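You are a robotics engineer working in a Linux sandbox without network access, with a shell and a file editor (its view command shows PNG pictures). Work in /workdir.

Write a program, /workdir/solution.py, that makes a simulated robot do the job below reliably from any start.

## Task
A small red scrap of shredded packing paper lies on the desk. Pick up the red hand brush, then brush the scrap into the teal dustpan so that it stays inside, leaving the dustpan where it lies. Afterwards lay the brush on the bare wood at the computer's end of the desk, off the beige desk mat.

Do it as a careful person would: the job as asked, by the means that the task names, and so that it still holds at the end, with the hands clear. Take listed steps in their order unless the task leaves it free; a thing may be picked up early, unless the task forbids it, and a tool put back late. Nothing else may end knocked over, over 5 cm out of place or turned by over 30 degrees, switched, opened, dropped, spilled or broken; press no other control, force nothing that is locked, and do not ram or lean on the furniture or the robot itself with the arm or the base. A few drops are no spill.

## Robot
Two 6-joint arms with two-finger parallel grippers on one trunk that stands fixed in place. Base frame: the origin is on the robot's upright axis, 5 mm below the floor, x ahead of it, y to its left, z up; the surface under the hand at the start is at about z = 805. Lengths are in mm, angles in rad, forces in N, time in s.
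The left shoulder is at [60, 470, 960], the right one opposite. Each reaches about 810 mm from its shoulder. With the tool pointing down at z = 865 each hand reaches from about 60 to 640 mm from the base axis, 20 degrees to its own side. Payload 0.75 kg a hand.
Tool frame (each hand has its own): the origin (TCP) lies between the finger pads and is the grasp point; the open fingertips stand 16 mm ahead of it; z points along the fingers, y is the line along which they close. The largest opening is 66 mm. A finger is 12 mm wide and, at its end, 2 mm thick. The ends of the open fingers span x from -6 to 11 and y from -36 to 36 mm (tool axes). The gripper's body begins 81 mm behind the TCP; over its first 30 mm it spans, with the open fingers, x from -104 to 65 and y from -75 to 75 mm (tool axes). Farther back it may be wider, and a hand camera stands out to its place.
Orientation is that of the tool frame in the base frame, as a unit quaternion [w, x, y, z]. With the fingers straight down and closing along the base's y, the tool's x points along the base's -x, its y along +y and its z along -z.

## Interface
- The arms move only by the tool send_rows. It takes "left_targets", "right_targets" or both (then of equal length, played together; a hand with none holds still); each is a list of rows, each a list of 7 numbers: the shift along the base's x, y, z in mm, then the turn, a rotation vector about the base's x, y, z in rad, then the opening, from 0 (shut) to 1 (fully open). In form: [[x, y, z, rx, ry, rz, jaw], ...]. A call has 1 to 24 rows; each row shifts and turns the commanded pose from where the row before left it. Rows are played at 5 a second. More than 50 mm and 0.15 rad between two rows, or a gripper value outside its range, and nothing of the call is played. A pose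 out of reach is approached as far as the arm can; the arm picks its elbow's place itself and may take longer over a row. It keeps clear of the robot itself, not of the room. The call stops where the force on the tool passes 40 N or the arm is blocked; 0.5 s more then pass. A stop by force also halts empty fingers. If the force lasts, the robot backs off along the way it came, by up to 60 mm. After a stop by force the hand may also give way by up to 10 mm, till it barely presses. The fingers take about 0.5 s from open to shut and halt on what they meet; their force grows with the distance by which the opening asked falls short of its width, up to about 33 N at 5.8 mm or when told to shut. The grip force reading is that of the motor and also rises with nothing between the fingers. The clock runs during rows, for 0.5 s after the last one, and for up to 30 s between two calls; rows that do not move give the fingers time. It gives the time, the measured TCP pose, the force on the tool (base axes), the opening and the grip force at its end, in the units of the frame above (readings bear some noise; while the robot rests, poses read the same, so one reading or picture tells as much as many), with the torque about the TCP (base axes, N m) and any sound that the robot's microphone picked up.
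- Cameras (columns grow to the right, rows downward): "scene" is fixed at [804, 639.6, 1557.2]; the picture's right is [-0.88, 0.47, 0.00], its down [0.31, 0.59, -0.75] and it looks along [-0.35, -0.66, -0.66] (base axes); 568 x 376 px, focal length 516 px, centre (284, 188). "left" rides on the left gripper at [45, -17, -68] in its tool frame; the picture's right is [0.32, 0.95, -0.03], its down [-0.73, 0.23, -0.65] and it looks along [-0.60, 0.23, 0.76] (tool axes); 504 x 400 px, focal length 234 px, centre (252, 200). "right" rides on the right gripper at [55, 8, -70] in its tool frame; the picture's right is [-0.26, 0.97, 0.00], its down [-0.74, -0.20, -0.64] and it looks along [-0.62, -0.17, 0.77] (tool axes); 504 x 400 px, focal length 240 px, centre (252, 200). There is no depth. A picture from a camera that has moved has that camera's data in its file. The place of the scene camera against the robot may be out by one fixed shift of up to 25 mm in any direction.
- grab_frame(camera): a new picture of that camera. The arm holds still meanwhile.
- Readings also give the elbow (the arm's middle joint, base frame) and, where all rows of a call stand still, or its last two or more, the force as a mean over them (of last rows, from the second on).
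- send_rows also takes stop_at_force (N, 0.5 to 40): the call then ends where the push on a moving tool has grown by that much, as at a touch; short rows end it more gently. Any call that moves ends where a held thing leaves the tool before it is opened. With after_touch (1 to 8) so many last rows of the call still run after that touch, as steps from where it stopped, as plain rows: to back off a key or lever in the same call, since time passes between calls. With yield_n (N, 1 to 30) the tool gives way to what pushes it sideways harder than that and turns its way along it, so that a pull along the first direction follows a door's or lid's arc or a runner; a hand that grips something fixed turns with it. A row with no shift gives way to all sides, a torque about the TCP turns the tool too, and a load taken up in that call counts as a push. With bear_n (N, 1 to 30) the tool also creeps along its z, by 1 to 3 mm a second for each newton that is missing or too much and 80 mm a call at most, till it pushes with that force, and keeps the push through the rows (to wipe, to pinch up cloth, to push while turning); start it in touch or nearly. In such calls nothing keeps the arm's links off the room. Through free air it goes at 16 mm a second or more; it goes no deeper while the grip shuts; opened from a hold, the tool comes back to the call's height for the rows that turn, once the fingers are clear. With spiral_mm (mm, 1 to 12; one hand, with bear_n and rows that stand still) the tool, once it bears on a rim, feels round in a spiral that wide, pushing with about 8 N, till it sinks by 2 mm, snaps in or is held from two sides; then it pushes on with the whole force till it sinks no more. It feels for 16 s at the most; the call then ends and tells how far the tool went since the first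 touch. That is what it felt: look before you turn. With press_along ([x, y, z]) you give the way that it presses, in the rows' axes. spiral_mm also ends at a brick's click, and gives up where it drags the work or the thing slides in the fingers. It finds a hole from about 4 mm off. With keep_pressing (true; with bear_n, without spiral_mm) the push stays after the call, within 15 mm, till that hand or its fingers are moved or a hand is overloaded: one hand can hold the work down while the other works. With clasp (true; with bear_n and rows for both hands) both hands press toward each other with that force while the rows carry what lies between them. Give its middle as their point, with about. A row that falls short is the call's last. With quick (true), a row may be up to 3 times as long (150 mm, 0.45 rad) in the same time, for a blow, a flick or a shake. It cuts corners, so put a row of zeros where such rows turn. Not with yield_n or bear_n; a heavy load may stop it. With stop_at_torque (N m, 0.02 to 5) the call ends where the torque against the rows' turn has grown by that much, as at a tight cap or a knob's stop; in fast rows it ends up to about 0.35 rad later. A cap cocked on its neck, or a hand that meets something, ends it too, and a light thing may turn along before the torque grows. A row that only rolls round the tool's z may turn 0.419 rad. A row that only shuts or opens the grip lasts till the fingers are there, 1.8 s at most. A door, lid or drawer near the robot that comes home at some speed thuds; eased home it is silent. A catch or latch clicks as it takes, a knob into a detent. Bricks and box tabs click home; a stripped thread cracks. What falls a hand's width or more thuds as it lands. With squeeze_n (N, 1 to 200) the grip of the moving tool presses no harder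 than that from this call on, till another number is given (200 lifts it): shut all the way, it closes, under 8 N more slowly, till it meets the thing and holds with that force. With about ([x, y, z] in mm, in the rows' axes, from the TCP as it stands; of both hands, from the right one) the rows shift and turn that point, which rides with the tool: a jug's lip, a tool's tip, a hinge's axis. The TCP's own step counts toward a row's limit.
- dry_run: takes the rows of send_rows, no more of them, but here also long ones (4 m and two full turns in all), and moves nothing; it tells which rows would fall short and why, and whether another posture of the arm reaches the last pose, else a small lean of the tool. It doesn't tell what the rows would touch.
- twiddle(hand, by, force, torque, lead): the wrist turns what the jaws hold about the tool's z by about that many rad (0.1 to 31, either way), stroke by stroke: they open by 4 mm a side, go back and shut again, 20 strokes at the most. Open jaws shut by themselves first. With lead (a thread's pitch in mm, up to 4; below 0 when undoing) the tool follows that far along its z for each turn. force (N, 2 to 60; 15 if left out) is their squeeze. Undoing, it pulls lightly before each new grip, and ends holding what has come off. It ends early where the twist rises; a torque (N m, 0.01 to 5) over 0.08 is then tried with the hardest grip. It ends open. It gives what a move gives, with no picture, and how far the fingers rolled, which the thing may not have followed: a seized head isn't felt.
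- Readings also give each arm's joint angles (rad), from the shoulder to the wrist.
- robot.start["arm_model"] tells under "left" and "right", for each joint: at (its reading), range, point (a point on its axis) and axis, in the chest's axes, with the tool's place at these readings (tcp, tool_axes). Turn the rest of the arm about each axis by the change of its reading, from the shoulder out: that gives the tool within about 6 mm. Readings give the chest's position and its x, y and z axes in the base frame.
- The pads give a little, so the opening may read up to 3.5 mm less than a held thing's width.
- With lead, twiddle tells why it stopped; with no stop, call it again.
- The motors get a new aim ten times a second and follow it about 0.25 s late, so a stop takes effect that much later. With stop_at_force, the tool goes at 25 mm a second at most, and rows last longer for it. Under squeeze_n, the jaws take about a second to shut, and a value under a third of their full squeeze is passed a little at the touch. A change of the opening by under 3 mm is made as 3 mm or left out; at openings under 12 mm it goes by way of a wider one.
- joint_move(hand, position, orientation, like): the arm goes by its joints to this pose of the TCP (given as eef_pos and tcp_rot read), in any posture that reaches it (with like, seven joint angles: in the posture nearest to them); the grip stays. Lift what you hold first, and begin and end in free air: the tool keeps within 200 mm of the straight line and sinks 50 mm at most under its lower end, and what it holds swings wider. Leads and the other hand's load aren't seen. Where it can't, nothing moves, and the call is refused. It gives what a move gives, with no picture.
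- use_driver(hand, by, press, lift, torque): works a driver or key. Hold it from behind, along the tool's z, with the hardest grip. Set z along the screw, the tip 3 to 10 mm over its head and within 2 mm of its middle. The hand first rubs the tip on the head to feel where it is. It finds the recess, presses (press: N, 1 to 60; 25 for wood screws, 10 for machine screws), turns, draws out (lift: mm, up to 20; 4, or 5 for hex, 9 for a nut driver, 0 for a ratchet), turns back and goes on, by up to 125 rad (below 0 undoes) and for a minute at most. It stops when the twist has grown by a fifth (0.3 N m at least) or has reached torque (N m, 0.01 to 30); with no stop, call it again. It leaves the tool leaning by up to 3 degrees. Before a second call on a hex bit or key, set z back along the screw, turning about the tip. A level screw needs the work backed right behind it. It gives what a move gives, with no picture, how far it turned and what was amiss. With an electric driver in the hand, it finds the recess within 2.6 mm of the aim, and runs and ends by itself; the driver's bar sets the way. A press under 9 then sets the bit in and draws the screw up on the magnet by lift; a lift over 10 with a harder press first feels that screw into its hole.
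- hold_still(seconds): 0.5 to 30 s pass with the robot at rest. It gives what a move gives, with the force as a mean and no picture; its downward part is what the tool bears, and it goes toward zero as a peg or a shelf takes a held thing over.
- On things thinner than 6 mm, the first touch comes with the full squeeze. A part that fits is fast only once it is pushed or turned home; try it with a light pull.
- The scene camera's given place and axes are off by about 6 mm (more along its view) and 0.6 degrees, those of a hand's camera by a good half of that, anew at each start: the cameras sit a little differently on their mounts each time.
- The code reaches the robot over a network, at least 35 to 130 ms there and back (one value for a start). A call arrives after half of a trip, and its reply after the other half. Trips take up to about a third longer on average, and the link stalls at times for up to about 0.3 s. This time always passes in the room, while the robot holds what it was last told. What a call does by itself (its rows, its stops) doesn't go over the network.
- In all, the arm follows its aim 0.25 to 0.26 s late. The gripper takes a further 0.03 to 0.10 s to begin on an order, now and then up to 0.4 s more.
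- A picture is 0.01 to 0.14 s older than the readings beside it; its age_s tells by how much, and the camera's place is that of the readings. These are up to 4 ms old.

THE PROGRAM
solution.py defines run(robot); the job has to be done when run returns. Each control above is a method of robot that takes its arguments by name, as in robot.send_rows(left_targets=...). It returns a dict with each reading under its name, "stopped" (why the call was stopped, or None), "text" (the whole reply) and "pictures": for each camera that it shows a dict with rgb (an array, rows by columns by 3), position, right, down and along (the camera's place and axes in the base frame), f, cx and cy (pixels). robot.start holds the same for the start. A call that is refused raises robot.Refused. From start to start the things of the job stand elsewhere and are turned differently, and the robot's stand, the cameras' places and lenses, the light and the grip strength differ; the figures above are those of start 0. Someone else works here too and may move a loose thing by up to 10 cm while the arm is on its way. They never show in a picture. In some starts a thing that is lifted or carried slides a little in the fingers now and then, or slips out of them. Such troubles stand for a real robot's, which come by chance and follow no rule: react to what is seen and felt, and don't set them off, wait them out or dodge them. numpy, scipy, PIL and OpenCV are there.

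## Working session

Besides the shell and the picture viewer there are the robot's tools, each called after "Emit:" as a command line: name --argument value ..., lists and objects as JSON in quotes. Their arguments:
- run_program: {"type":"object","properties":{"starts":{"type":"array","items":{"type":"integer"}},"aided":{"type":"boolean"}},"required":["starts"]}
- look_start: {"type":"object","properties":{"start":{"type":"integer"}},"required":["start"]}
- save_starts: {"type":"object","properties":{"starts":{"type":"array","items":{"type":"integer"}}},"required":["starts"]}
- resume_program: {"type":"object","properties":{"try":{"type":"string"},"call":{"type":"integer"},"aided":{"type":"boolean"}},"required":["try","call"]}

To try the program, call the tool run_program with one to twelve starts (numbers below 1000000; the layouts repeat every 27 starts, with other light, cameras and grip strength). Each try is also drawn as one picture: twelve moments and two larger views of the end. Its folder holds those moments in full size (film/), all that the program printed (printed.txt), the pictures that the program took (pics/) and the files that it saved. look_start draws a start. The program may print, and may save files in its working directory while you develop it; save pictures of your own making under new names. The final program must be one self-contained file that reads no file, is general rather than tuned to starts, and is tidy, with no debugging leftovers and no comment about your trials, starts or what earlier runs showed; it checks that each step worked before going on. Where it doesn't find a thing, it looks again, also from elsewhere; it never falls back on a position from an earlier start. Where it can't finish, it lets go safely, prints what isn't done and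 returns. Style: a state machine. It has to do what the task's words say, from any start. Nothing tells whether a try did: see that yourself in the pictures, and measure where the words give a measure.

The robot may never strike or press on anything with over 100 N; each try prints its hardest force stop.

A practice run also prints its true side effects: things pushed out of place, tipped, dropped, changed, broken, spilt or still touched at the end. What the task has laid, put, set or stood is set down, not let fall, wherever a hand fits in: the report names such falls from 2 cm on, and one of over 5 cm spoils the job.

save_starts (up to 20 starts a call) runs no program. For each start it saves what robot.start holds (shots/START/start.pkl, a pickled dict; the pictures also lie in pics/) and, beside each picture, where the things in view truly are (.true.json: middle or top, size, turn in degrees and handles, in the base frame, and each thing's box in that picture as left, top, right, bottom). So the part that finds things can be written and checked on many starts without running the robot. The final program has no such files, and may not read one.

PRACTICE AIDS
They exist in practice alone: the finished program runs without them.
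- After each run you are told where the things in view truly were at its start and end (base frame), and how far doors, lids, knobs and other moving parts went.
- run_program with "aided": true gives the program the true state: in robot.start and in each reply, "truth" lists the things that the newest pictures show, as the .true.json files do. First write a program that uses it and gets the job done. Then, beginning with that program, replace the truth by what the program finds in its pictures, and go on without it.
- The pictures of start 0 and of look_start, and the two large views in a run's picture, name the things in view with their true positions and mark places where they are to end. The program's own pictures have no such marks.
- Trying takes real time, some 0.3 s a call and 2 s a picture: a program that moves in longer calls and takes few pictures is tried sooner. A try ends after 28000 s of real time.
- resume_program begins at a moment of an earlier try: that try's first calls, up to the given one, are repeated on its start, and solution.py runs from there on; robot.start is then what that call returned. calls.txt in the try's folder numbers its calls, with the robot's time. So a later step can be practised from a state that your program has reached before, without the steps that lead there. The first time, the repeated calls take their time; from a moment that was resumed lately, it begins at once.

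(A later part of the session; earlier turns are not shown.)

```bash
cd /workdir; cat src/40_plan.py
```

```text
# ---------------------------------------------------------------- plans

# A stance of the held brush is (x, y, heading, pitch, lean), with x and y those of its tip.
# A style of stroke is (bearing from the heading, pitch and lean, each at its start and at its end;
# how far the scrap is to lie ahead of the tip; run-up; follow-through; risk). The scrap is
# pushed by the side of the bristles, pushed by their front, or drawn along under them.
STYLES = np.array(
    [(side * first, side * last, low, high, -side * lean, -side * (33 - lean / 2), ahead - 0.35 * max(88 - first, 0),
      22 if high == low else 17, 0.9 * high - 16, risk + pitch_risk + max(88 - first, 0) * high / 80 + (lean - 22) / 12)
     for side in (1, -1)
     for first, last, risk in ((66, 66, 0.8), (77, 77, 0), (88, 88, 0), (100, 100, 0), (112, 112, 0.5), (112, 88, 0.3),
                               (124, 100, 1.0))
     for low, high, ahead, pitch_risk in ((2.5, 2.5, -20, 0.2), (4, 4, -27, 0), (6.5, 6.5, -20, 0.1), (10, 10, -16, 0.4),
                                          (14, 14, -13, 1.0), (17, 17, -11, 2.5), (2.5, 9, -20, 0.5), (2.5, 14, -18, 1.0))
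     for lean in ((22, 32) if side < 0 and low < 5 else (22,))
     if first > 80 or high == low and (first > 70 or high < 5)]
    + [(angle, angle, pitch, pitch, 0, 0, 0, 16, -6, risk + pitch_risk)
       for angle, risk in ((-22, 1.6), (-15, 0.8), (-8, 0.6), (0, 0.5), (8, 0.6), (15, 0.8), (22, 1.6))
       for pitch, pitch_risk in ((12, 0), (18, 0.5))]
    + [(angle, angle, 22, 22, 0, 0, -12, 32, 0, 0.9 + abs(angle - 180) / 25) for angle in (155, 167, 180, 193, 205)])

BRISTLES = np.array([(x, y, 0) for x in (0, -8, -16, -24, -33, -43, -54, -66, -79, -93, -107, -121, -135, -150)
                     for y in (-13, 13)] + [(0, -4, 0), (0, 4, 0)], float)
STOCK = np.array([(x, side * y, z) for x, y, z in ((2, 13, 45), (2, 13, 60), (-20, 16, 45), (-45, 17, 45), (-75, 17, 45))
                  for side in (-1, 1)], float)
SPINE = np.array([(x, 0, z) for x in range(0, -280, -15) for z in (15, 50)], float)
GRIPPER = np.array([(x, side * y, z) for x, y, z in ((65, 55, -81), (-104, 75, -111)) for side in (-1, 1)], float)
FINGERS = np.array([(x, side * y, z) for x, y, z in ((2, 34, 16), (0, 50, -30), (72, 32, -57)) for side in (-1, 1)], float)
BULK = np.array([(0, 0, -20, 45), (0, 0, -110, 85), (-115, 0, -115, 60), (0, 0, -200, 60)], float)   # balls round a hand
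TILTS = np.arange(-10, 71, 10.0)

# The places, in the dustpan's frame, from one to another of which the scrap is swept.
STATIONS = np.array([(depth, side * across) for depth in (-75, -48, -32, -22, -15, 38, 84, 98, 115, 180, 255, 300, 380)
                     for across in (8, 24, 45, 66, 84, 100, 146, 160, 178) for side in (-1, 1)], float)


def hazard(room):
    """What little room costs, counted in strokes."""
    return 4 * np.exp(-np.maximum(room, -8) / 4) + np.maximum(-8 - room, 0)


def between(start, end, step):
    """Points from one to another, at most a step apart in each coordinate."""
    return np.linspace(start, end, int(np.max(np.abs(np.subtract(end, start)) / step)) + 2)


def course_of(start, end, count):
    """The stances of strokes. The pitch changes late, when the scrap is over the lip."""
    shares = np.linspace(np.zeros_like(start), 1, count)
    return start + (end - start) * shares ** [1, 1, 1, 1.5, 1]


def best_stance(places, angles, cost):
    place, angle = np.unravel_index(cost.argmin(), cost.shape)
    return np.r_[places[place, 0], angles[angle]]


def aimed(rotation, mount, spot, height, column=0.0, row=-0.35):
    """Tool poses at a height over a spot that put it at a place in the picture, given in focal lengths."""
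    sight = np.stack(np.broadcast_arrays(column, row, 1.0), -1) @ mount[:3, :3].T
    lens, ray = rotation @ mount[:3, 3], (rotation @ sight[..., None])[..., 0]
    return frame(rotation, spot + ray * ((height + lens[..., 2]) / np.minimum(ray[..., 2], -0.1))[..., None] - lens)


def pushed_lie(lie, heading, sideways, distance):
    """The scrap's bearing after a push. It turns to lie along the bristles, unless their side clamps it end on."""
    push = heading + 90 * sideways
    off = wrap(2 * (lie - push)) / 2
    turned = 2 * np.degrees(np.arctan(np.clip(np.tan(np.radians(off / 2)) * np.exp(distance / 17), -1, 1)))
    return push + np.where(sideways & (np.abs(off) < 35), off, turned)


@dataclass
class Stroke:
    """One stroke, or many in arrays."""

    scrap: np.ndarray
    target: np.ndarray
    start: np.ndarray
    end: np.ndarray
    slant: float    # of its way from the heading
    lie: float      # the bearing in which it leaves the scrap
    risk: float

    def __getitem__(self, index):
        return Stroke(*(field[index] for field in vars(self).values()))


class Planner:
    """Finds strokes that lead the scrap into the dustpan, and ways for the brush between them."""

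    FREE_MAT = 105      # farther onto the mat stands the mouse
    DEPTH = 115         # to which the scrap is swept into the dustpan

    def __init__(self, world):
        self.world = world
        self.failures = []
        self.at_least = np.zeros(len(STATIONS))     # the cost from each station on, by earlier searches

    def placed(self, place, angles, points):
        """Points of the brush at stances, with their heights over the desk."""
        tip = np.concatenate([place, self.world.floor(place)[..., None]], -1)
        return tip[..., None, :] + points @ np.swapaxes(attitude(*np.moveaxis(angles, -1, 0)), -1, -2)

    def hand_risks(self, place, angles):
        """The risk to the hand at stances, for each tilt that it can take about the hinge."""
        world = self.world
        tcp = self.placed(place, angles, world["grip"][None, :3])
        axes = attitude(angles[..., :1], -TILTS, angles[..., 2:]) @ DOWN
        corners = tcp[..., None, :] + GRIPPER @ np.swapaxes(axes, -1, -2)
        low = corners[..., :2, :]
        under = (low[..., 2] - 17, world.plate_room(low) - 35, pan_room(world.in_pan(low), low[..., 2]) - 20,
                 np.maximum(world.mat.room(low) + self.FREE_MAT, low[..., 2] - 50))
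        rooms = (*world.arms["left"].rooms(tcp + [0, 0, world.desk], axes[..., 2]), np.min(under, (0, -1)),
                 np.max([world.mat.room(tcp) + self.FREE_MAT - 30, 210 - world.front.room(tcp), tcp[..., 2] - 80], 0),
                 world.plate_room(tcp) - 40, world.back.room(corners).min(-1) - world.OVERHANG)
        return sum(map(hazard, rooms)) + ((TILTS - 20) / 80) ** 2

    def hand(self, stance):
        """The pose of the left tool that gives the brush a stance."""
        risks = self.hand_risks(stance[:2], stance[2:])
        tilt = np.average(TILTS, weights=np.exp((risks.min() - risks) / 0.05))
        rotation = attitude(*stance[2:]) @ self.world.skew().T @ attitude(0, -stance[3] - tilt) @ DOWN
        return raised(frame(rotation, self.placed(stance[:2], stance[2:], self.world["grip"][None, :3])[0]), self.world.desk)

    def risk(self, place, angles, slant=0.0):
        """The risk of stances: to strike something, to leave the desk or to be out of reach.

        Bristles that move at a slant to the brush trail, and so ride a little way up the
        dustpan's walls. If they also move backward, they only do so where the walls are low.
        """
        world = self.world
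        body = self.placed(place, angles, np.vstack([BRISTLES, STOCK]))
        depth, across = np.moveaxis(world.in_pan(place), -1, 0)
        # The bristles bend only sideways, so end on they would catch the lip and shove the dustpan.
        lip = np.maximum(np.maximum(np.abs(depth) - 12, np.abs(across) - 130),
                         np.abs(wrap(angles[..., 0] - world["pan"][2])) - 44)
        bristle, local = np.arange(body.shape[-2]) < len(BRISTLES), world.in_pan(body)
        slant = np.abs(slant)[..., None]
        ride = (bristle & (80 < slant) & (slant < 130)) * np.clip(33 - 0.25 * local[..., 0], 9, 15)
        ride *= (slant < 95) | (local[..., 0] < 80)
        give = 12 * np.sin(np.radians(angles[..., :1])) ** 2 * bristle
        rooms = (pan_room(local, body[..., 2] + 3 + ride).min(-1) - 4, (world.box_room(body) + give).min(-1), lip,
                 world.front.room(place) - 14, world.end.room(place) - 14, world.plate_room(body).min(-1) - 6,
                 np.maximum(world.mat.room(body) + self.FREE_MAT, 2 * (body[..., 2] - 40)).min(-1))
        return sum(map(hazard, rooms)) + self.hand_risks(place, angles).min(-1)

    def heel_room(self, places, angles):
        """How high the rear bristles stay over the dustpan's ramp."""
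        bristles = self.placed(places, angles, BRISTLES[10:28:2] * [1, 0, 0])
        return (bristles[..., 2] - pan_floor(self.world.in_pan(bristles))).min(-1)

    def scrap_costs(self, start, ends):
        """What straight ways for the scrap cost, the brush aside."""
        world = self.world
        points, distance = np.linspace(start, ends, 60)[2:], length(ends - start)
        local = world.in_pan(points)
        rooms = (pan_room(local, 0) - 14, world.front.room(points) - 22, world.end.room(points) - 22,
                 world.mat.room(points) - 15, world.box_room(points) - 18)
        slant = wrap(bearing((ends - start).T) - world["pan"][2])
        cost = 1 + distance / 400 + sum(map(hazard, rooms)).max(0) + crosses_lip(local[0], local[-1]) * (slant / 60) ** 2
        return np.where((distance > 18) & (distance < 300), cost, np.inf)

    def candidates(self, scrap, targets):
        """Strokes of all styles to the targets, with their risk of losing the scrap, and the numbers of their targets."""
        course = bearing((targets - scrap.place).T)
        headings = wrap(course[:, None] - STYLES[:, 0])
        number, style = np.nonzero((headings > -115) & (headings < 30))
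        first, last, low, high, lean, last_lean, ahead, run_up, through, risk = STYLES[style].T
        heading, way, target = headings[number, style], direction(course[number]), targets[number]
        distance = length(target - scrap.place)
        lie = pushed_lie(bearing(scrap.half), heading, lean != 0, distance)
        lead = np.where(pan_floor(self.world.in_pan(target)) > 0, -3, 12 * np.abs((direction(lie) * way).sum(1)))
        start, end = (np.c_[scrap.place + way * progress[:, None] - ahead[:, None] * direction(turned), turned, *tilts]
                      for progress, turned, *tilts in ((-run_up - scrap.extent(way), heading, low, lean),
                                                       (distance + through - lead, heading + first - last, high, last_lean)))
        cramped = np.maximum(4 - self.world.box_room(self.placed(start[:, :2], start[:, 2:], STOCK)).min(1), 0) * (heading < -50)
        start[:, :2] += cramped[:, None] * direction(heading - 90)
        drift = np.tan(np.radians(np.maximum(np.abs(first) - 15, 0) * (np.abs(first) < 45))) * distance
        end_on = (lean == 0) & (scrap.extent(direction(heading + 90)) < 8)
        risk = risk * (0.6 + distance / 250) + (drift / 8) ** 2 + (cramped / 6) ** 2 + 1.5 * end_on
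        for place, failure in self.failures:
            if length(place - scrap.place) < 30:
                risk += 1.5 * np.exp(-length((start - failure.start)[:, 2:] / [20, 10, 20]) - np.abs(failure.slant - first) / 40)
        return Stroke(np.broadcast_to(scrap.place, target.shape), target, start, end, first, lie, risk), number

    def lies_badly(self, lie, heading):
        """Whether a scrap that lies so would jam at the lip: before a brush that goes heel first, it has to lead with one end."""
        inward = wrap(heading - self.world["pan"][2])
        angle = np.sign(inward) * (lie - self.world["pan"][2] - 90) % 180
        return (np.abs(inward) > 90) & ((angle < 14) | (angle > 128))

    def ramp_risk(self, scrap, strokes):
        """What the dustpan's ramp adds to the risk of strokes.

        Its lip is a small step, over which the scrap is rolled by a low brush that lies nearly
        along it. End on, the bristles would catch the lip or the top of the ramp.
        """
        axis, before = self.world["pan"][2], self.world.in_pan(scrap.place)
        heading, pitch, lean = strokes.start[:, 2:].T
        lie = pushed_lie(bearing(scrap.half), heading, lean != 0, max(-before[0] - scrap.extent(direction(axis)), 0))
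        skew = np.maximum(np.abs(wrap(heading - axis)) - 90, 0)
        at_lip = (0.4 * np.maximum(pitch - 4, 0) + pitch * skew / 70 + np.maximum(skew - 25, 0) ** 2 / 60
                  + 3 * self.lies_badly(lie, heading))
        after = self.world.in_pan(strokes.target)
        end_on = (lean == 0) * (pan_floor(after) > 0) * (2.5 + 6 * (np.abs(strokes.slant) > 90))
        return np.where(crosses_lip(before, after), at_lip + 2 * end_on, 3 * (strokes.end[:, 3] > pitch) + end_on)

    def strokes(self, scrap, targets):
        """The best strokes to the targets. Gives the target's number, whether the scrap will lie badly, and the stroke."""
        strokes, number = self.candidates(scrap, targets)
        heading, _, lean = strokes.start[:, 2:].T
        depth, across = self.world.in_pan(strokes.target).T
        outcome = 2 * number + (self.lies_badly(strokes.lie, heading) & (depth < 0) & (np.abs(across) < 110))
        places, angles = np.split(course_of(strokes.start, strokes.end, 14), [2], -1)
        strokes.risk += self.ramp_risk(scrap, strokes)
        order = np.lexsort((strokes.risk + self.risk(places[[0, 6, -1]], angles[[0, 6, -1]], strokes.slant).max(0), outcome))
        promising = order[np.arange(len(order)) - np.searchsorted(outcome[order], outcome[order]) < 8]
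        strokes, outcome, places, angles = strokes[promising], outcome[promising], places[:, promising], angles[:, promising]
        on_heel = (self.heel_room(places, angles) < -4.5).mean(0)
        strokes.risk += self.risk(places, angles, strokes.slant).max(0) + 4 * on_heel
        for kind in np.unique(outcome):
            yield kind // 2, kind % 2, strokes[np.where(outcome == kind, strokes.risk, np.inf).argmin()]

    def route(self, scrap):
        """The cheapest chain of strokes that ends in the dustpan, with its cost."""
        nodes, (depth, across) = self.world.from_pan(STATIONS), STATIONS.T
        goals = (depth > 80) & (depth <= self.DEPTH) & (np.abs(across) < 80)
        shallow = np.where(goals, (self.DEPTH - depth) / 40 + (across / 60) ** 2, pan_floor(STATIONS) > 0)
        ways = np.array([self.scrap_costs(start, nodes) + shallow for start in [*nodes, scrap.place]])
        to_go = np.where(goals, 0, np.inf)
        for _ in range(8):
            to_go = np.minimum(to_go, (ways[:-1] + 0.8 + to_go).min(1))
        at_least = np.maximum(to_go, self.at_least)
        settled, queue, count = np.full((len(nodes), 2), np.inf), [(0, 0, 0, -1, 0, [])], itertools.count(1)
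        while queue:
            _, _, cost, node, badly, chain = heapq.heappop(queue)
            if chain:
                if goals[node]:
                    self.at_least = np.maximum(self.at_least, cost - settled[:, 0] - 1)
                    return cost, chain
                if settled[node, :badly + 1].min() < np.inf:
                    continue
                settled[node, badly] = cost
                scrap = Scrap(nodes[node], 12 * direction(chain[-1].lie))
            outlook = np.where(settled[:, 0] < np.inf, np.inf, ways[node] + to_go)
            useful = np.flatnonzero(outlook < outlook.min() + 7)
            for k, badly, stroke in self.strokes(scrap, nodes[useful]) if len(useful) else ():
                total = cost + ways[node, useful[k]] + stroke.risk
                heapq.heappush(queue, (total + at_least[useful[k]], next(count), total, useful[k], badly, chain + [stroke]))
        raise Trouble("no stroke leads into the dustpan")

    def straightening(self, start):
        """Upright stances before a stroke in which bent front bristles spring straight: on the heel, or to and fro."""
        upright = np.r_[start[:4], 0]
        drawn_back = upright - np.r_[14 * direction(start[2]), 0, 0, 0]
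        for stances in ([np.r_[start[:3], -1, 0]], [drawn_back, upright] * 3, [upright]):
            if self.risk(stances[0][:2], stances[0][2:]) < self.risk(start[:2], start[2:]) + 1.5 and \
                    self.heel_room(stances[0][:2], stances[0][2:]) > -4:
                return stances
        return []

    def legs(self, stroke, shift):
        """The stances of a stroke whose start is shifted, in legs that are short where the bristles climb the lip."""
        stances = course_of(stroke.start + shift, stroke.end, len(between(stroke.start, stroke.end, 2)))
        local = self.world.in_pan(stances[:, :2] - stroke.end[:2] + stroke.target)
        halts = [(local[5:, 0] < depth).sum() for depth in (9, 20, 33, 50) if crosses_lip(local[0], local[-1]) and depth < local[-1, 0] - 8]
        return [stances[:1]] + [leg[::-8][::-1] for leg in np.split(stances[5:], halts) if len(leg)]

    def withdrawal(self, stroke):
        """The stances after a stroke that free the scrap and then draw the tip back to let the camera see it."""
        end = stroke.end
        back, heelward = (np.r_[direction(way), 0, 0, 0] for way in (bearing(stroke.scrap - stroke.target), end[2] + 180))
        options = []
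        for distance, retreat, steeper, share in itertools.product((22, 32, 45, 60), (0, 50 * bool(end[4])), (0, 6, 14), (-1.25, 0, 1)):
            free = np.r_[end[:3], end[3] + steeper, share * end[4]] + distance * back
            stances = np.vstack([np.linspace(end, free, 3)[1], np.linspace(free, free + retreat * heelward, 4)])
            risks = self.risk(stances[:, :2], stances[:, 2:]) + 3 * self.hooks(stances[:, :2], stances[:, 2:])
            options.append((risks.mean() + risks[-1] + 0.4 * share + steeper / 50 + 12 / distance + max(80 - distance - retreat, 0) / 15,
                            stances[[1, -1]]))
        return min(options, key=lambda option: option[0])[1]

    def hooks(self, place, angles):
        """Whether the bristles may hook behind the top of the ramp. Sideways they slide over it, if low or leaning toward the lip."""
        heading, pitch, lean = np.moveaxis(angles, -1, 0)
        depth, across = np.moveaxis(self.world.in_pan(place), -1, 0)
        inward = wrap(heading - self.world["pan"][2])
        slides = ((pitch <= 6) | (-lean * np.sin(np.radians(inward)) > 19)) & (np.abs(inward) < 100)
        return (depth > 0) & (depth < 65) & (np.abs(across) < 122) & ~slides | (self.heel_room(place, angles) < 1)

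    def drag_risk(self, place, angles, scrap):
        """The risk of stances on the way from one stroke to the next."""
        world = self.world
        bristles = self.placed(place, angles, BRISTLES)
        scrap_room = np.maximum(length(bristles[..., :2] - scrap.place) - 16, 3 * (bristles[..., 2] - 12)).min(-1)
        return (3 * self.risk(place, angles) + hazard(scrap_room / 2) + 10 * self.hooks(place, angles) + np.abs(angles[..., 1]) / 200
                + np.maximum(5 - world.mat.room(place), 0) / 20 + np.maximum(80 - world.front.room(place), 0) / 100)

    def trapped(self, start, goal):
        """Whether the brush has to leave a dustpan that faces away, in which its tip would hook behind the ramp."""
        depth, across = self.world.in_pan(np.array([start, goal])).T
        inside = (depth > 36) & (depth < 200) & (np.abs(across) < 122)
        return inside[0] and not inside[1] and abs(wrap(self.world["pan"][2])) > 135

    def over_wall(self, scrap):
        """Stances that draw the brush backward over the dustpan's side wall, so steeply that a light pull lifts its tip."""
        def stances(depth, heading):
            brink = self.world.from_pan([depth, -85])
            return np.array([[*brink - way * direction(heading), heading, pitch, 0] for way, pitch in ((0, 50), (98, 50), (104, 14))])

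        def cost(choice):
            way = np.linspace(*stances(*choice)[:2], 8)
            return (self.hand_risks(way[0, :2], way[0, 2:]).min() + hazard(length(way[:, :2] - scrap.place).min() - 30)
                    + choice[0] / 50 + choice[1] / 30)

        return stances(*min(itertools.product((70, 100, 130), range(-85, -34, 5)), key=cost))

    def steadying(self, scrap, stances):
        """The pose of the right tool in which its fingertips stand on the dustpan's floor while the brush moves, after its risk."""
        world, arm, radii = self.world, self.world.arms["right"], BULK[:, 3]
        spots = world.from_pan(list(itertools.product((85, 115, 145, 165), range(-70, 71, 20))))
        turns, tilts = np.meshgrid((-30, 0, 30), np.arange(0, 31, 6.0))
        rotations = attitude(bearing(spots.mean(0) - arm.shoulder[:2]) + turns.ravel(), -tilts.ravel()) @ DOWN
        tools = np.array([frame(axes, np.r_[spot, 5] - 16 * axes[:, 2]) for spot in spots for axes in rotations])
        parts, bulk = apply(tools, FINGERS), apply(tools, BULK[:, :3])
        brush = self.placed(stances[:, :2], stances[:, 2:], SPINE).reshape(-1, 3)
        left = apply(np.array([raised(self.hand(stance), -world.desk) for stance in stances]), BULK[:, :3])
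        rooms = (np.min(arm.rooms(tools[:, :3, 3] + [0, 0, world.desk], tools[:, :3, 2]), 0) - 10,
                 length(parts[:, :2, :2] - scrap.place).min(1) - 25, pan_room(world.in_pan(parts), parts[..., 2]).min(1) - 12,
                 length(parts[:, :, None] - brush).min((1, 2)) - 35, (world.back.room(bulk) - world.OVERHANG - radii).min(1),
                 (world.end.room(bulk) + 60 - radii).min(1),
                 (length(bulk[:, None, :, None] - left[:, None]) - radii - radii[:, None]).min((1, 2, 3)))
        risks = sum(hazard(room) + hazard(room / 4) / 20 for room in rooms)
        return risks.min(), raised(tools[risks.argmin()], world.desk)

    def transfer(self, start, goal, scrap):
        """Stances that drag the brush from one to another, round the scrap and the dustpan's walls."""
        world = self.world
        corners = np.array([start[:2], goal[:2], world.from_pan([0, 0])]) - goal[:2]
        xs, ys = (goal[k] + 10 * np.arange(corners[:, k].min() // 10 - 8, corners[:, k].max() // 10 + 10) for k in (0, 1))
        headings = np.arange(goal[2] % 10 - 120, 30, 10)
        places = np.stack(np.meshgrid(xs, ys, indexing="ij"), -1)
        outward = 28 * np.sign(np.sin(np.radians(world["pan"][2] - start[2])))
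        layers = [(max(start[3], 4), start[4]), goal[3:], (5, 0), (14, 0), (26, 0), (14, outward), (26, outward)]
        angles = np.array([[(heading, *layer) for layer in layers] for heading in headings])
        cost = np.stack([self.drag_risk(places[:, :, None], fan, scrap) for fan in angles], 2)
        node, last = ((*(np.abs(ticks - value).argmin() for ticks, value in zip((xs, ys, headings), stance)), layer)
                      for layer, stance in enumerate((start, goal)))
        steps = 0.25 * length((np.stack(np.indices((3, 3, 3)), -1) - 1) * [1, 1, 1.5])
        switch = 0.8
        to_go = np.full(cost.shape, np.inf)
        to_go[last] = 0
        for _ in range(300):
            stepped = ndimage.grey_erosion(to_go, structure=-steps[..., None], mode="nearest")
            better = cost + np.minimum(stepped, to_go.min(-1, keepdims=True) + switch)
            if not (better < np.minimum(to_go, to_go[node])).any():
                break
            to_go = np.minimum(to_go, better)
        padded, path = np.pad(to_go, 1, constant_values=np.inf)[..., 1:], [start]
        while node != last:
            if len(path) > 300:
                raise Trouble("there is no way for the brush")
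            x, y, heading, layer = node
            around = padded[x:x + 3, y:y + 3, heading:heading + 3, layer] + steps
            if around.min() < to_go[x, y, heading].min() + switch:
                node = (*np.add(node[:3], np.unravel_index(around.argmin(), around.shape)) - 1, layer)
            else:
                node = (x, y, heading, to_go[x, y, heading].argmin())
            path.append(np.r_[places[node[:2]], angles[node[2:]]])
        return [*ndimage.uniform_filter1d(np.array(path), 3, axis=0, mode="nearest")[1:-1], goal]

    def aside(self, stance, suspects, lens):
        """A stance on open wood in which the brush is well out of the lines from a camera to some places."""
        world = self.world
        ticks = np.arange(-240, 241, 20.0)
        places = stance[:2] + np.stack(np.meshgrid(ticks, ticks), -1).reshape(-1, 1, 2)
        angles = np.array([(heading, 0, 0) for heading in np.arange(-100, 21, 10.0)])
        spine = self.placed(places, angles, SPINE[:22:4])[..., None, :2]
        sight = np.linspace(suspects, (suspects + lens[:2]) / 2, 4).reshape(-1, 2)
        rooms = (length(spine - sight).min((-2, -1)) - 40, world.front.room(places) - 80, world.end.room(places) - 80,
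                 world.box_room(places) - 80, world.mat.room(places) - 30, pan_room(world.in_pan(places), 0) - 30)
        cost = (3 * self.risk(places, angles) + sum(hazard(room / 3) for room in rooms)
                + length(places - stance[:2]) / 300 + np.abs(angles[:, 0] + 80) / 40)
        return best_stance(places, angles, cost)

    def resting_place(self):
        """The stance on the bare wood in which the brush is best clear of everything."""
        world = self.world
        ticks = np.arange(-330, 331, 10.0)
        places = world.from_pan([105, 0]) + np.stack(np.meshgrid(ticks, ticks), -1).reshape(-1, 1, 2)
        angles = np.array([(heading, 0, 0) for heading in np.arange(-105, 21, 3.0)])
        body = self.placed(places, angles, np.linspace([0, 0, 0], [-278, 0, 0], 12))
        local = world.in_pan(body)
        ramp = length(local - np.clip(local, [0, -122], [200, 122]))
        rooms = (np.minimum(pan_room(local, 0), ramp) - 24, world.mat.room(body) - 40, world.front.room(body) - 35,
                 world.end.room(body) - 45, world.back.room(body) - 40, world.box_room(body) - 35)
        cost = sum(hazard(room.min(-1) / 2) for room in rooms) + self.hand_risks(places, angles).min(-1)
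        return best_stance(places, angles, cost)

    def view_costs(self, tools, spot, mount, stance, left_tools, shunned):
        """What it costs to look at a spot from poses of the right tool.

        The left tool will pass through the given poses and leave the brush in that stance.
        The camera keeps away from the shunned places.
        """
        world, arm, radii = self.world, self.world.arms["right"], BULK[:, 3]
        cameras, bulk, now = tools @ mount, apply(tools, BULK[:, :3]), apply(world.tool("right", arm.aim), BULK[:, :3])
        lenses = cameras[:, :3, 3]
        brush = self.placed(stance[:2], stance[2:], SPINE) + [0, 0, world.desk]
        left = apply(np.array(left_tools), BULK[:, :3])

        def gap(points, balls):
            return (length(points[..., None, :] - balls) - radii).min(-1)

        wanted = np.vstack([spot, apply(world.pose("pan"), SHAPES["pan"][0][1]), brush[1:20:2]])
        points = apply(np.linalg.inv(cameras), wanted)
        x, y = np.moveaxis(points[..., :2] / np.maximum(points[..., 2:], 10), -1, 0)
        rays = points @ mount[:3, :3].T
        by_fingers = mount[:3, 3] + rays * (9 - mount[0, 3]) / np.minimum(rays[..., :1], -1)
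        margin = np.min([0.95 - np.abs(x), 0.75 - np.abs(y),
                         np.maximum(by_fingers[..., 2] - 25, 2 * (24 - np.abs(by_fingers[..., 1]))) / 150], 0)
        rise = np.arange(8, 200, 8.0)
        sight = spot + rise[:, None] * ((lenses - spot) / (lenses - spot)[:, 2:])[:, None]
        free = np.min([pan_room(world.in_pan(sight), rise).min(1), gap(sight, left[-1]).min(1),
                       length(sight[:, :12, None] - brush).min((1, 2)) - 20], 0)
        on_the_way = (gap(np.linspace(now, bulk, 5), left[0]) - radii).min(2)
        rooms = (np.min(arm.rooms(tools[:, :3, 3], tools[:, :3, 2]), 0) - 12,
                 (world.end.room(bulk) + 45 - radii).min(1), (world.back.room(bulk) - world.OVERHANG - radii).min(1),
                 (bulk[..., 2] - radii).min(1) - world.desk - 125, bulk[:, -1, 0] - arm.shoulder[0] - 40,
                 on_the_way[1:].min(0) - np.minimum(on_the_way[0] - 10, 20),
                 np.min([gap(bulk, balls) - radii for balls in left], (0, 2)) - 20)
        cost = 5 * sum(map(hazard, rooms)) + hazard(np.maximum(free / 2, -2)) + hazard(np.maximum(60 * margin[:, 0], -4))
        cost += 2 * (length(lenses - spot) ** 2 / (lenses - spot)[:, 2] / 400) ** 2 + 3 * (margin[:, 1:] < 0).mean(1)
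        way = length(bulk - now).max(1)
        return cost + 0.3 * (way > 1) + way / 400 + sum(4 * np.exp(-length(lenses - place) / 60) for place in shunned)

    def viewpoints(self, place, mount, *around):
        """Poses of the right tool from which its camera sees a place, the best first."""
        spot, chance = np.r_[place, self.world.desk], np.random.default_rng(0)
        low, high = np.array([(-120, 110), (-50, 50), (-45, 45), (190, 300), (-0.55, 0.55), (-0.6, 0.2)]).T

        def rated(settings):
            tools = aimed(attitude(*settings.T[:3]) @ DOWN, mount, spot, *settings.T[3:])
            return tools, self.view_costs(tools, spot, mount, *around)

        settings = chance.uniform(low, high, (2500, 6))
        settings = settings[rated(settings)[1].argsort()[:20]]
        for spread in (0.12, 0.06, 0.03):
            variants = np.clip(settings + spread * (high - low) * chance.normal(size=(25, 20, 6)), low, high)
            variants[0] = settings
            settings = variants[rated(variants.reshape(-1, 6))[1].reshape(25, 20).argmin(0), range(20)]
        tools = np.concatenate([[self.world.tool("right", self.world.arms["right"].aim)], rated(settings)[0]])
        return tools[self.view_costs(tools, spot, mount, *around).argsort()]
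```

```bash
cd /workdir; cat src/20_view.py src/30_world.py
```

```text
# ---------------------------------------------------------------- pictures

def loft(sections, chamfer):
    """The corners of a convex part, from its sections (x, half width, bottom, top)."""
    flat = 1 - chamfer
    ring = {(a * y, b * z) for y, z in ((1, flat), (flat, 1)) for a in (-1, 1) for b in (-1, 1)}
    return np.array([[x, y * half, (low + high + z * (high - low)) / 2]
                     for x, half, low, high in sections for y, z in sorted(ring)], float)


# The dustpan's origin is the middle of its lip, and x leads into it.
# The brush's origin, its tip, is the front edge of its bristles, and x leads ahead.
SHAPES = {
    "pan": [("teal", loft([(3, 122, 0, 2), (161, 122, 0, 47), (215, 122, 0, 48)], 0)),
            ("teal", loft([(206, 12, 32, 52), (333, 10, 44, 62), (341, 3, 52, 54)], 0.55)),
            ("dark", loft([(0, 121, 1, 1.5), (45, 121, 6, 7)], 0))],
    "brush": [("red", loft([(2, 13, 46, 59), (-35, 17, 45, 60), (-156, 17.5, 46, 58)], 0.3)),
              ("red", loft([(-133, 11.5, 48, 68), (-265, 10, 55, 78), (-278, 5, 63, 71)], 0.5))],
}
TUFTS = [("straw", loft([(6, 22, 0, 48), (-156, 22, 0, 48)], 0))]


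class View:
    """A picture of a hand's camera, split into the colours that matter."""

    def __init__(self, hand, picture, arms):
        self.hand = hand
        self.joints = {name: arm.joints for name, arm in arms.items()}
        axes = np.array([picture["right"], picture["down"], picture["along"]]).T
        self.mount = np.linalg.inv(arms[hand].measured) @ frame(Rotation.from_matrix(axes).as_matrix(), picture["position"])
        self.focal = picture["f"]
        self.centre = np.array([picture["cx"], picture["cy"]]) - 0.5
        rgb = cv2.GaussianBlur(np.asarray(picture["rgb"], np.float32), (0, 0), 0.7)
        value = rgb.max(2)
        grey = (value < 0.45 * np.percentile(value, 85)) & (np.ptp(rgb, axis=2) < 0.25 * value)
        if grey.sum() > 2000:
            cast = rgb[grey].mean(0)
            rgb *= cast.mean() / cast
        self.rgb = rgb
        self.white = np.percentile(rgb.max(2), 85)
        logs = np.log(rgb + 8)
        self.red, self.yellow = logs[..., 0] - logs[..., 1], logs[..., 1] - logs[..., 2]
        self.masks = {
            "teal": (self.red < -0.16) & (self.yellow > -0.1 + 0.2 * self.red),
            "red": self.red - 0.5 * np.maximum(self.yellow, 0) > 0.36,
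            "dark": (rgb.max(2) < 0.52 * self.white) & (np.abs(self.red) < 0.16),
        }
        self.outlines = {colour: self.outline(mask) for colour, mask in self.masks.items()}
        self.things, self.specks = set(), []    # that it has been found to show

    def project(self, points):
        """The pixels of points in the camera's frame."""
        return self.centre + self.focal * points[..., :2] / np.maximum(points[..., 2:], 10)

    def on_plane(self, camera, pixels, height):
        """Where the rays through pixels meet a level plane."""
        flat = (np.asarray(pixels, float) - self.centre) / self.focal
        rays = flat @ camera[:3, :2].T + camera[:3, 2]
        return camera[:2, 3] + rays[..., :2] * (height - camera[2, 3]) / np.minimum(rays[..., 2:], -0.05)

    @staticmethod
    def sample(image, pixels):
        pixels = pixels.astype(np.float32)
        return cv2.remap(image.astype(np.float32), pixels[..., 0], pixels[..., 1], cv2.INTER_LINEAR)

    def outline(self, mask):
        """Points and outward normals where a mask borders on something bright."""
        contours = cv2.findContours(mask.astype(np.uint8), cv2.RETR_LIST, cv2.CHAIN_APPROX_NONE)[0]
        kept = [contour[::2, 0] for contour in contours if len(contour) > 50]
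        if not kept:
            return np.zeros((0, 2)), np.zeros((0, 2))
        points = np.vstack(kept)
        slope = np.stack(np.gradient(cv2.GaussianBlur(mask.astype(np.float32), (0, 0), 1.5))[::-1], -1)
        normals = -slope[points[:, 1], points[:, 0]]
        normals /= length(normals)[:, None] + 1e-6
        offsets = np.linspace(-2, 3, 11)
        profile = self.sample(self.rgb, points[:, None] + offsets[:, None] * normals[:, None])
        inner, outer = profile[:, :1], profile[:, -1:]
        contrast = ((outer - inner) ** 2).sum(2)
        share = np.clip(((profile - inner) * (outer - inner)).sum(2) / (contrast + 1), 0, 1)
        points = points + normals * (3.25 - 0.5 * share.sum(1))[:, None]
        clear = (outer.max((1, 2)) > 0.52 * self.white) & (contrast[:, 0] > (0.2 * self.white) ** 2)
        return points[clear], normals[clear]

    def silhouette(self, shape, pose):
        image = np.zeros(self.red.shape, np.uint8)
        for _, corners in shape:
            cv2.fillConvexPoly(image, cv2.convexHull(self.project(apply(pose, corners)).round().astype(np.int32)), 1)
        return image

    def hide(self, shape, pose, colours):
        """Forget the outlines of these colours where a shape stands before them."""
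        zone = cv2.dilate(self.silhouette(shape, pose), np.ones((15, 15), np.uint8))
        for colour in colours:
            points, normals = self.outlines[colour]
            kept = self.sample(zone, points[None])[0] == 0 if len(points) else []
            self.outlines[colour] = points[kept], normals[kept]

    def match(self, shape, colour, pose):
        """Pair each outline point with the nearest edge of a shape that faces the same way.

        Gives the distances to those edges, their parts across the edges, and how those
        parts change with a step of the shape.
        """
        points, normals = self.outlines[colour]
        hulls = [corners[cv2.convexHull(self.project(apply(pose, corners)).astype(np.float32),
                                        returnPoints=False)[:, 0]]
                 for part_colour, corners in shape if part_colour == colour]
        starts = apply(pose, np.vstack(hulls))
        ends = apply(pose, np.vstack([np.roll(hull, -1, 0) for hull in hulls]))
        edges = self.project(ends) - self.project(starts)
        outward = edges[:, ::-1] * [1, -1] / (length(edges)[:, None] + 1e-6)
        offset = points[:, None] - self.project(starts)
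        along = np.clip((offset * edges).sum(2) / (length(edges) ** 2 + 1e-6), 0, 1)
        distance = length(offset - along[..., None] * edges) + 1e3 * (normals @ outward.T < 0.8)
        each, nearest = np.arange(len(points)), distance.argmin(1)
        starts, ends, outward = starts[nearest], ends[nearest], outward[nearest]
        share = along[each, nearest, None]
        share = share * starts[:, 2:] / (share * starts[:, 2:] + (1 - share) * ends[:, 2:])
        spots = starts + share * (ends - starts)
        depth = np.maximum(spots[:, 2:], 10)
        pull = (np.c_[outward, -(outward * spots[:, :2] / depth).sum(1)] * self.focal / depth) @ pose[:3, :3]
        slope = np.c_[pull, np.cross(apply(np.linalg.inv(pose), spots), pull)]
        return distance[each, nearest], (offset[each, nearest] * outward).sum(1), slope

    def fit(self, shape, pose, spread):
        """Fit a shape to the outlines, from a pose in the camera's frame with that covariance."""
        step, stiffness = np.zeros(6), np.linalg.inv(spread)
        colour = shape[0][0]
        for gate in (45, 35, 25, 18, 12, 8, 6, 4, 3, 3):
            information, force = np.zeros((6, 6)), -stiffness @ step
            for each in {part[0] for part in shape} if gate <= 6 else [colour]:
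                distance, error, slope = self.match(shape, each, pose @ nudge(step))
                weight = np.maximum(1 - (distance / gate) ** 2, 0) ** 2 / max(2.0, gate / 3) ** 2
                information += slope.T * weight @ slope
                force += slope.T * weight @ error
            step = step + np.linalg.solve(information + stiffness, force)
        pose = pose @ nudge(step)
        hits = (self.match(shape, colour, pose)[0] < 2).sum()
        zone = cv2.dilate(self.silhouette(shape, pose), np.ones((25, 25), np.uint8))
        nearby = self.sample(zone, self.outlines[colour][0][None]).sum() if hits else 1
        hull = cv2.convexHull(self.project(apply(pose, np.vstack([part[1] for part in shape]))).astype(np.float32))
        return Fit(step, information, hits, hits / max(nearby, 1), 2.2 * hits / cv2.arcLength(hull, True),
                   np.sqrt(step @ stiffness @ step))


@dataclass
class Fit:
    step: np.ndarray
    information: np.ndarray
    hits: int           # outline points that lie on the shape
    agreement: float    # their share of the outline points round about
    coverage: float     # the share of the shape's outline that they cover
    surprise: float     # the step, in standard deviations

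    @property
    def good(self):
        return self.hits >= 30 and self.agreement > 0.6 and self.surprise < 7


# ---------------------------------------------------------------- what is known

def pan_floor(local):
    """The height of the dustpan's ramp and floor at points of its own frame."""
    depth, across = local[..., 0], local[..., 1]
    return np.where(depth < 45, depth * 0.17, 5.0) * ((depth > 0) & (depth < 215) & (np.abs(across) < 122))


def crosses_lip(before, after):
    return (before[..., 0] < 4) & (after[..., 0] > 4) & (np.abs(after[..., 1]) < 122)


def pan_room(local, height):
    """How far points are from the dustpan's walls and handle, or how deep in them. Height above them counts double."""
    depth, across, height = (np.asarray(part, np.float32) for part in (local[..., 0], np.abs(local[..., 1]), height))
    room = np.inf
    for first, last, inner, outer, top in ((0, 215, 119, 123, np.clip(0.29 * depth + 1, 2, 48)),
                                           (196, 215, 0, 123, 48), (206, 342, 0, 12, 62)):
        beside = np.sqrt((depth - np.clip(depth, first, last)) ** 2 + (across - np.clip(across, inner, outer)) ** 2)
        room = np.minimum(room, np.where((beside < 5) & (height < top), height - top, np.maximum(beside, 2 * (height - top))))
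    return room


@dataclass
class Edge:
    """A straight border of the bare wood."""

    inward: np.ndarray
    offset: float

    def room(self, points):
        return points[..., :2] @ self.inward - self.offset

    def opposite(self, distance):
        return Edge(-self.inward, -self.offset - distance)


@dataclass
class WoodMap:
    """How much like bare wood the desk looks round a place, in cells of 2 mm."""

    middle: np.ndarray
    wood: np.ndarray

    def edge(self, heading, nearest, farthest, span):
        """The clearest border that faces one way at some distance from the middle, after the length of it that is seen."""
        inward, along = direction([heading, heading + 90])
        offsets = np.arange(-farthest - 8, -nearest + 8, 1.0)
        points = offsets[:, None, None] * inward + np.arange(*span, 3.0)[:, None] * along
        strip = ndimage.correlate1d(View.sample(self.wood, points / 2 + len(self.wood) // 2), np.ones(7) / 7, axis=0)
        support = 3 * np.nansum(strip[8:] - strip[:-8], 1)
        return support.max(), Edge(inward, self.middle @ inward + offsets[4 + support.argmax()])


@dataclass
class Scrap:
    place: np.ndarray
    half: np.ndarray    # from its middle to one end
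    contrast: float = 0.0
    lens: np.ndarray = None     # from where it was seen

    @property
    def plain(self):
        """Whether it was seen whole and beyond doubt."""
        return length(self.half) > 9 and self.contrast > 0.23

    def extent(self, way):
        return np.abs(way @ self.half) + 2.5


class World:
    """A Kalman filter over the errors of arms and cameras and the places of things."""

    SPREADS = {
        "left": [0.02, 0.012, 0.012, 0.04, 0.04, 0.03], "left camera": [3.5] * 3 + [0.006] * 3,
        "right": [0.02, 0.012, 0.012, 0.04, 0.04, 0.03], "right camera": [3.5] * 3 + [0.006] * 3,
        "shake": [0.7] * 3 + [0.002] * 3,       # of a single picture
        "desk": [12],                           # height
        "pan": [30, 30, 10],                    # x, y, heading
        "brush": [30, 30, 10, 1.5],             # x, y, heading, height over the desk
        "grip": [4, 1.5, 3, 1.0, 2.0],          # the TCP in the brush's frame, its skew and lean
        "rise": [3],                            # of the held brush's tip over the desk
    }
    WOOD_WIDTH = 435    # from the mat to the end of the desk
    WOOD_DEPTH = 509    # from the desk's front edge to the leg of the shelf
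    OVERHANG = 35       # of the shelf

    def __init__(self, arms):
        self.arms = arms
        ends = np.cumsum([len(spread) for spread in self.SPREADS.values()])
        self.index = {name: slice(end - len(spread), end) for (name, spread), end in zip(self.SPREADS.items(), ends)}
        self.state, self.covariance = np.zeros(ends[-1]), np.zeros((ends[-1], ends[-1]))
        for name in self.SPREADS:
            self.reset(name, 0)
        self.reset("desk", 802)
        self.known = set()
        self.held = False
        self.front = self.mat = self.back = self.end = self.box = self.flank = None

    def __getitem__(self, name):
        return self.state[self.index[name]]

    def reset(self, name, value):
        block = self.index[name]
        self.state[block] = value
        self.covariance[block] = self.covariance[:, block] = 0
        self.loosen(name, self.SPREADS[name])

    def loosen(self, name, spread):
        self.covariance[self.index[name], self.index[name]] += np.diag(np.square(spread))

    @property
    def desk(self):
        return self["desk"][0]

    def tool(self, hand, joints):
        return self.arms[hand].forward(joints + self[hand])

    def camera(self, view):
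        tool = self.tool(view.hand, view.joints[view.hand])
        return tool @ view.mount @ nudge(self[view.hand + " camera"] + self["shake"])

    def in_pan(self, points):
        x, y, heading = self["pan"]
        (cosine, sine), ahead, left = direction(heading), points[..., 0] - x, points[..., 1] - y
        return np.stack([cosine * ahead + sine * left, cosine * left - sine * ahead], -1)

    def from_pan(self, local):
        x, y, heading = self["pan"]
        return np.asarray(local) @ direction([heading, heading + 90]) + [x, y]

    def lip(self):
        return self.from_pan([[0, -122], [0, 122]])

    def wood_room(self, points):
        return np.min([edge.room(points) for edge in (self.front, self.mat, self.back, self.end)], 0)

    def box_room(self, points):
        """How far points are from the box at the back and the shelf's leg. On the box's other side the wood goes on."""
        before, beside, back = self.box.room(points) - 3, self.flank.room(points), self.back.room(points)
        room = np.where(np.minimum(before, beside) > 0, np.hypot(before, beside), np.maximum(before, beside))
        return np.min([room, back + 70, np.maximum(back, self.mat.room(points) - 90)], 0)

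    def floor(self, points):
        return np.maximum(pan_floor(self.in_pan(points)), 3.0 * (self.mat.room(points) < 0))

    def plate_room(self, points):
        """How far points, given with their heights over the desk, are from the plate that carries the arms."""
        return np.maximum(points[..., 0] - 180, points[..., 2] + self.desk - 836)

    def skew(self):
        return attitude(self["grip"][3], 0, self["grip"][4])

    def held_brush(self, joints):
        """The pose of the brush that hinges in the left hand with its tip on the desk."""
        tool = self.tool("left", joints)
        axes, lever = tool[:3, :3] @ DOWN, self.skew() @ self["grip"][:3]
        up = axes[2]
        cosine, sine = up[0] * lever[0] + up[2] * lever[2], up[0] * lever[2] - up[2] * lever[0]
        height = tool[2, 3] - self.desk - self["rise"][0] - up[1] * lever[1]
        swing = np.arctan2(sine, cosine) - np.arccos(np.clip(height / np.hypot(sine, cosine), -1, 1))
        rotation = axes @ attitude(0, np.degrees(swing)) @ self.skew()
        return frame(rotation, tool[:3, 3] - rotation @ self["grip"][:3])

    def pose(self, thing, view=None):
        if thing == "brush" and self.held:
            return self.held_brush(view.joints["left"] if view else self.arms["left"].joints)
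        x, y, heading, *height = self[thing]
        return frame(attitude(heading), [x, y, self.desk + sum(height)])

    def relative(self, thing, view):
        return np.linalg.inv(self.camera(view)) @ self.pose(thing, view)

    def measure(self, thing, view):
        """Fit a thing near its expected place. Gives the fit and the estimate that would follow."""
        pose = self.relative(thing, view)
        back = np.linalg.inv(pose)
        slope = np.zeros((6, len(self.state)))
        for k in range(len(self.state)):
            self.state[k] += 1e-4
            slope[:, k] = difference(back @ self.relative(thing, view), np.eye(4)) / 1e-4
            self.state[k] -= 1e-4
        wobble = [0.5, 0.5, 0.5, 0.02, 0.006, 0.004] if thing == "brush" else [0.5] * 3 + [0.002] * 3
        spread = slope @ self.covariance @ slope.T + np.diag(np.square(wobble))
        fit = view.fit(SHAPES[thing], pose, spread)
        gain = self.covariance @ slope.T @ np.linalg.inv(spread)
        learnt = spread - np.linalg.inv(np.linalg.inv(spread) + fit.information)
        return fit, (self.state + gain @ fit.step, self.covariance - gain @ learnt @ gain.T)

    def guesses(self, thing, view):
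        """Places on the desk at which a thing would best cover the patches of its colour."""
        shape, camera = SHAPES[thing], self.camera(view)
        mask, back = view.masks[shape[0][0]], np.linalg.inv(camera)
        worth = np.where(mask, 1.0, np.where(view.masks["dark"], -0.05, -0.7)).astype(np.float32)
        middle = np.vstack([part[1] for part in shape[:2]]).mean(0) * [0.6 if thing == "pan" else 0.8, 0, 0.8]
        _, _, stats, centres = cv2.connectedComponentsWithStats(mask.astype(np.uint8))
        places = view.on_plane(camera, centres, self.desk + middle[2])
        patches = [k for k in np.argsort(-stats[:, 4]) if k and stats[k, 4] > 200 and 200 < length(places[k]) < 850]
        ranked = []
        for k in patches[:2]:
            for heading in range(-180, 180, 15):
                rotation, tries = attitude(heading), []
                for shift in [(x, y, 0) for x in (-70, -35, 0, 35, 70) for y in ((-50, 0, 50) if thing == "pan" else (0,))]:
                    x, y = places[k] - (rotation @ (middle + shift))[:2]
                    cover = view.silhouette(shape, back @ frame(rotation, [x, y, self.desk]))
                    tries.append((float(np.vdot(worth, cover)), x, y, heading))
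                ranked.append(max(tries))
        return [guess[1:] for guess in sorted(ranked, reverse=True)[:6] if guess[0] > 0]

    def search(self, thing, view):
        """Look for a thing all over a picture. Gives the best sure fit, if any, and its estimate."""
        before, block, found = (self.state, self.covariance), self.index[thing], []
        last, guesses = self[thing][:3], self.guesses(thing, view)
        if guesses and thing in self.known:
            guesses += [last + [*70 * direction(way), 0] for way in range(0, 360, 60)] + [last]
        for guess in guesses:
            self.state, self.covariance = before[0].copy(), before[1].copy()
            self.reset(thing, guess if thing == "pan" else [*guess, 1.5])
            self[thing][:3] = self.measure(thing, view)[1][0][block][:3]
            fit, after = self.measure(thing, view)
            move = after[0][block][:3] - last
            near = thing in self.known and length(move[:2]) < 130 and abs(wrap(move[2])) < 35
            pinned = fit.hits >= 55 and np.diag(after[1])[block].max() < 5 ** 2
            if fit.good and fit.agreement > 0.85 and (fit.coverage > 0.4 or near and pinned):
                found.append((fit, after))
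        self.state, self.covariance = before
        return max(found, key=lambda entry: entry[0].hits, default=(None, None))

    def regain_grip(self, view):
        """Look for the held brush as if it had slid in the fingers. Gives the sure fit, if any, and its estimate."""
        before = self.covariance.copy()
        self.loosen("grip", [10, 1.5, 5, 2, 8])
        fit, after = self.measure("brush", view)
        self.covariance = before
        return (fit, after) if fit.good and fit.agreement > 0.85 and fit.hits > 80 else (None, None)

    def learn(self, view):
        """Take in a picture, and note in it what it shows."""
        self.reset("shake", 0)
        for hand in self.arms:
            self.loosen(hand, [0.0005] * 6)
        if self.held:
            self.reset("rise", self.floor(self.pose("brush", view)[:2, 3]))
            self.loosen("grip", [0.7, 0.1, 0.4, 0.1, 0.3])
        for thing in ("brush", "pan"):
            if thing == "pan" and "brush" in self.known:
                view.hide(SHAPES["brush"] + TUFTS, self.relative("brush", view), ("teal", "dark"))
            fit, after = self.measure(thing, view) if thing in self.known else (None, None)
            good = fit is not None and fit.good
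            if not (good and fit.agreement > 0.9 and fit.surprise < 4.5):
                rival, elsewhere = self.regain_grip(view) if thing == "brush" and self.held else self.search(thing, view)
                if rival and (not good or rival.hits > 1.1 * fit.hits or rival.surprise < fit.surprise - 3):
                    good, after = True, elsewhere
            if good:
                self.state, self.covariance = after
                view.things.add(thing)
        self.known |= view.things
        if self.box:
            view.specks = self.specks(view)

    def wood_seen(self, view, places):
        """How much like bare wood places of the desk look in a picture, and which of them it shows."""
        back = np.linalg.inv(self.camera(view))
        hidden = np.any([*view.masks.values(), view.silhouette(SHAPES["pan"], self.relative("pan", view)),
                         view.silhouette(TUFTS, self.relative("brush", view))], 0)
        hidden = ndimage.binary_opening(hidden, np.ones((4, 4)))

        def at(image, points):
            spots = apply(back, np.concatenate([points, np.full(points.shape[:-1] + (1,), self.desk)], -1))
            return view.sample(image, view.project(spots)) * (spots[..., 2] > 50)

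        ring = self.from_pan(direction(np.arange(0, 360, 2.0)) * [[[150]], [[170]], [[190]]] + [105, 0])
        warmth, hue = view.red + view.yellow, view.red - view.yellow
        usable = (at(~hidden, ring) > 0.99) & (at(warmth, ring) > 0.2)
        if usable.sum() < 20:
            return np.zeros((3, *places.shape[:-1]))
        wood = np.clip((warmth / np.median(at(warmth, ring)[usable]) - 0.55) / 0.25, 0, 1)
        wood *= np.clip(2 - np.abs(hue - np.median(at(hue, ring)[usable])) / 0.07, 0, 1)
        return at(wood * ~hidden, places), at(~hidden, places), at(view.masks["dark"], places)

    def wood_map(self, views, middle, radius, dark_weight):
        """Dark patches may be a finger or may lie beyond the wood, so they have a weight of their own."""
        ticks = np.arange(-radius, radius + 1, 2.0)
        wood, shown, dark = np.sum([self.wood_seen(view, middle + np.stack(np.meshgrid(ticks, ticks), -1)) for view in views], 0)
        shown += dark_weight * dark
        return WoodMap(middle, np.where(shown > 0.1, np.minimum(1.5 * wood / np.maximum(shown, 0.1), 1), np.nan))

    def map_desk(self, views):
        """Find the borders of the bare wood from the desk's front edge and the mat's edge."""
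        self.reset("shake", 0)
        wood = self.wood_map(views, self.from_pan([105, 0]), 450, 0.15)
        corners = [(wood.edge(heading, 100, 420, (-120, 330)), wood.edge(heading - 90, 120, 420, (-250, 250)))
                   for heading in np.arange(-15, 15.1, 0.5)]
        front, mat = max(corners, key=lambda corner: corner[0][0] + corner[1][0])
        if front[0] < 90 or mat[0] < 70:
            return False
        self.front, self.mat = front[1], mat[1]
        self.back, self.end = self.front.opposite(self.WOOD_DEPTH), self.mat.opposite(self.WOOD_WIDTH)
        return self.find_box(views)

    def find_box(self, views):
        """Find the foot of the box at the back."""
        middle = np.linalg.solve([self.mat.inward, self.back.inward], [self.mat.offset + self.WOOD_WIDTH / 2, self.back.offset])
        wood = self.wood_map(views, middle, 200, 0)
        support, edge = max((wood.edge(bearing(self.back.inward) + skew, -60, 60, (-110, 110))
                             for skew in np.arange(-20, 20.1, 0.5)), key=lambda entry: entry[0])
        if support < 80:
            return False
        self.box = edge
        support, flank = wood.edge(bearing(edge.inward) + 90, -160, -40, edge.room(middle) + [4, 22])
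        self.flank = flank if support > 13 else self.flank or Edge(flank.inward, 1000)
        return True

    def specks(self, view):
        """The specks of a picture that are redder than all around them, have a scrap's shape and lie on the desk."""
        camera = self.camera(view)
        redness = cv2.GaussianBlur(view.red - 0.5 * np.maximum(view.yellow, 0), (0, 0), 0.9)
        dark_red = redness - 0.3 * cv2.GaussianBlur(np.log(view.rgb[..., 1] + 8), (0, 0), 0.9)
        excess = cv2.morphologyEx(dark_red, cv2.MORPH_TOPHAT, cv2.getStructuringElement(cv2.MORPH_ELLIPSE, (13, 13)))
        labels, _ = ndimage.label(excess > 0.11, np.ones((3, 3)))
        barred = cv2.dilate(view.silhouette(SHAPES["brush"], self.relative("brush", view)), np.ones((5, 5), np.uint8))
        barred = np.pad(barred[4:-4, 4:-4], 4, constant_values=1)
        grey = view.masks["dark"] | (view.red + view.yellow < 0.1) & ~view.masks["teal"]
        found = []
        for label in np.flatnonzero(np.bincount(labels.ravel()) >= 14)[1:]:
            speck = labels == label
            pixels = np.argwhere(speck & (excess > 0.35 * excess[speck].max()))[:, ::-1]
            height = self.desk + 2 + self.floor(view.on_plane(camera, pixels.mean(0), self.desk + 3))
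            points = view.on_plane(camera, pixels, height)
            place = points.mean(0)
            on_desk = min(self.front.room(place) - 4, self.box_room(place) + 3, self.mat.room(place) + 120,
                          self.end.room(place) + 10) > 0
            if not on_desk or len(pixels) < 8 or barred[speck].mean() > 0.15:
                continue
            variances, axes = np.linalg.eigh(np.cov(points.T))
            width, size = np.sqrt(12 * np.abs(variances))
            distance = cv2.distanceTransform((~speck).astype(np.uint8), cv2.DIST_L2, 3)
            ring = (distance > 2) & (distance < 5)
            stand_out = np.mean([image[speck].max() - np.percentile(image[ring], 90) for image in (redness, dark_red)])
            contrast = stand_out / (0.8 - min(np.median(redness[ring]), 0.1))
            # The ramp is the only grey ground; elsewhere a speck in grey is a slit in one of the hands.
            on_ramp = (np.abs(self.in_pan(place) - [22, 0]) < [32, 125]).all()
            if max(14, 1.6 * width) < size < 36 and contrast > 0.2 and (on_ramp or grey[ring].mean() < 0.6):
                found.append(Scrap(place, axes[:, 1] * size / 2, contrast, camera[:3, 3]))
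        return found
```

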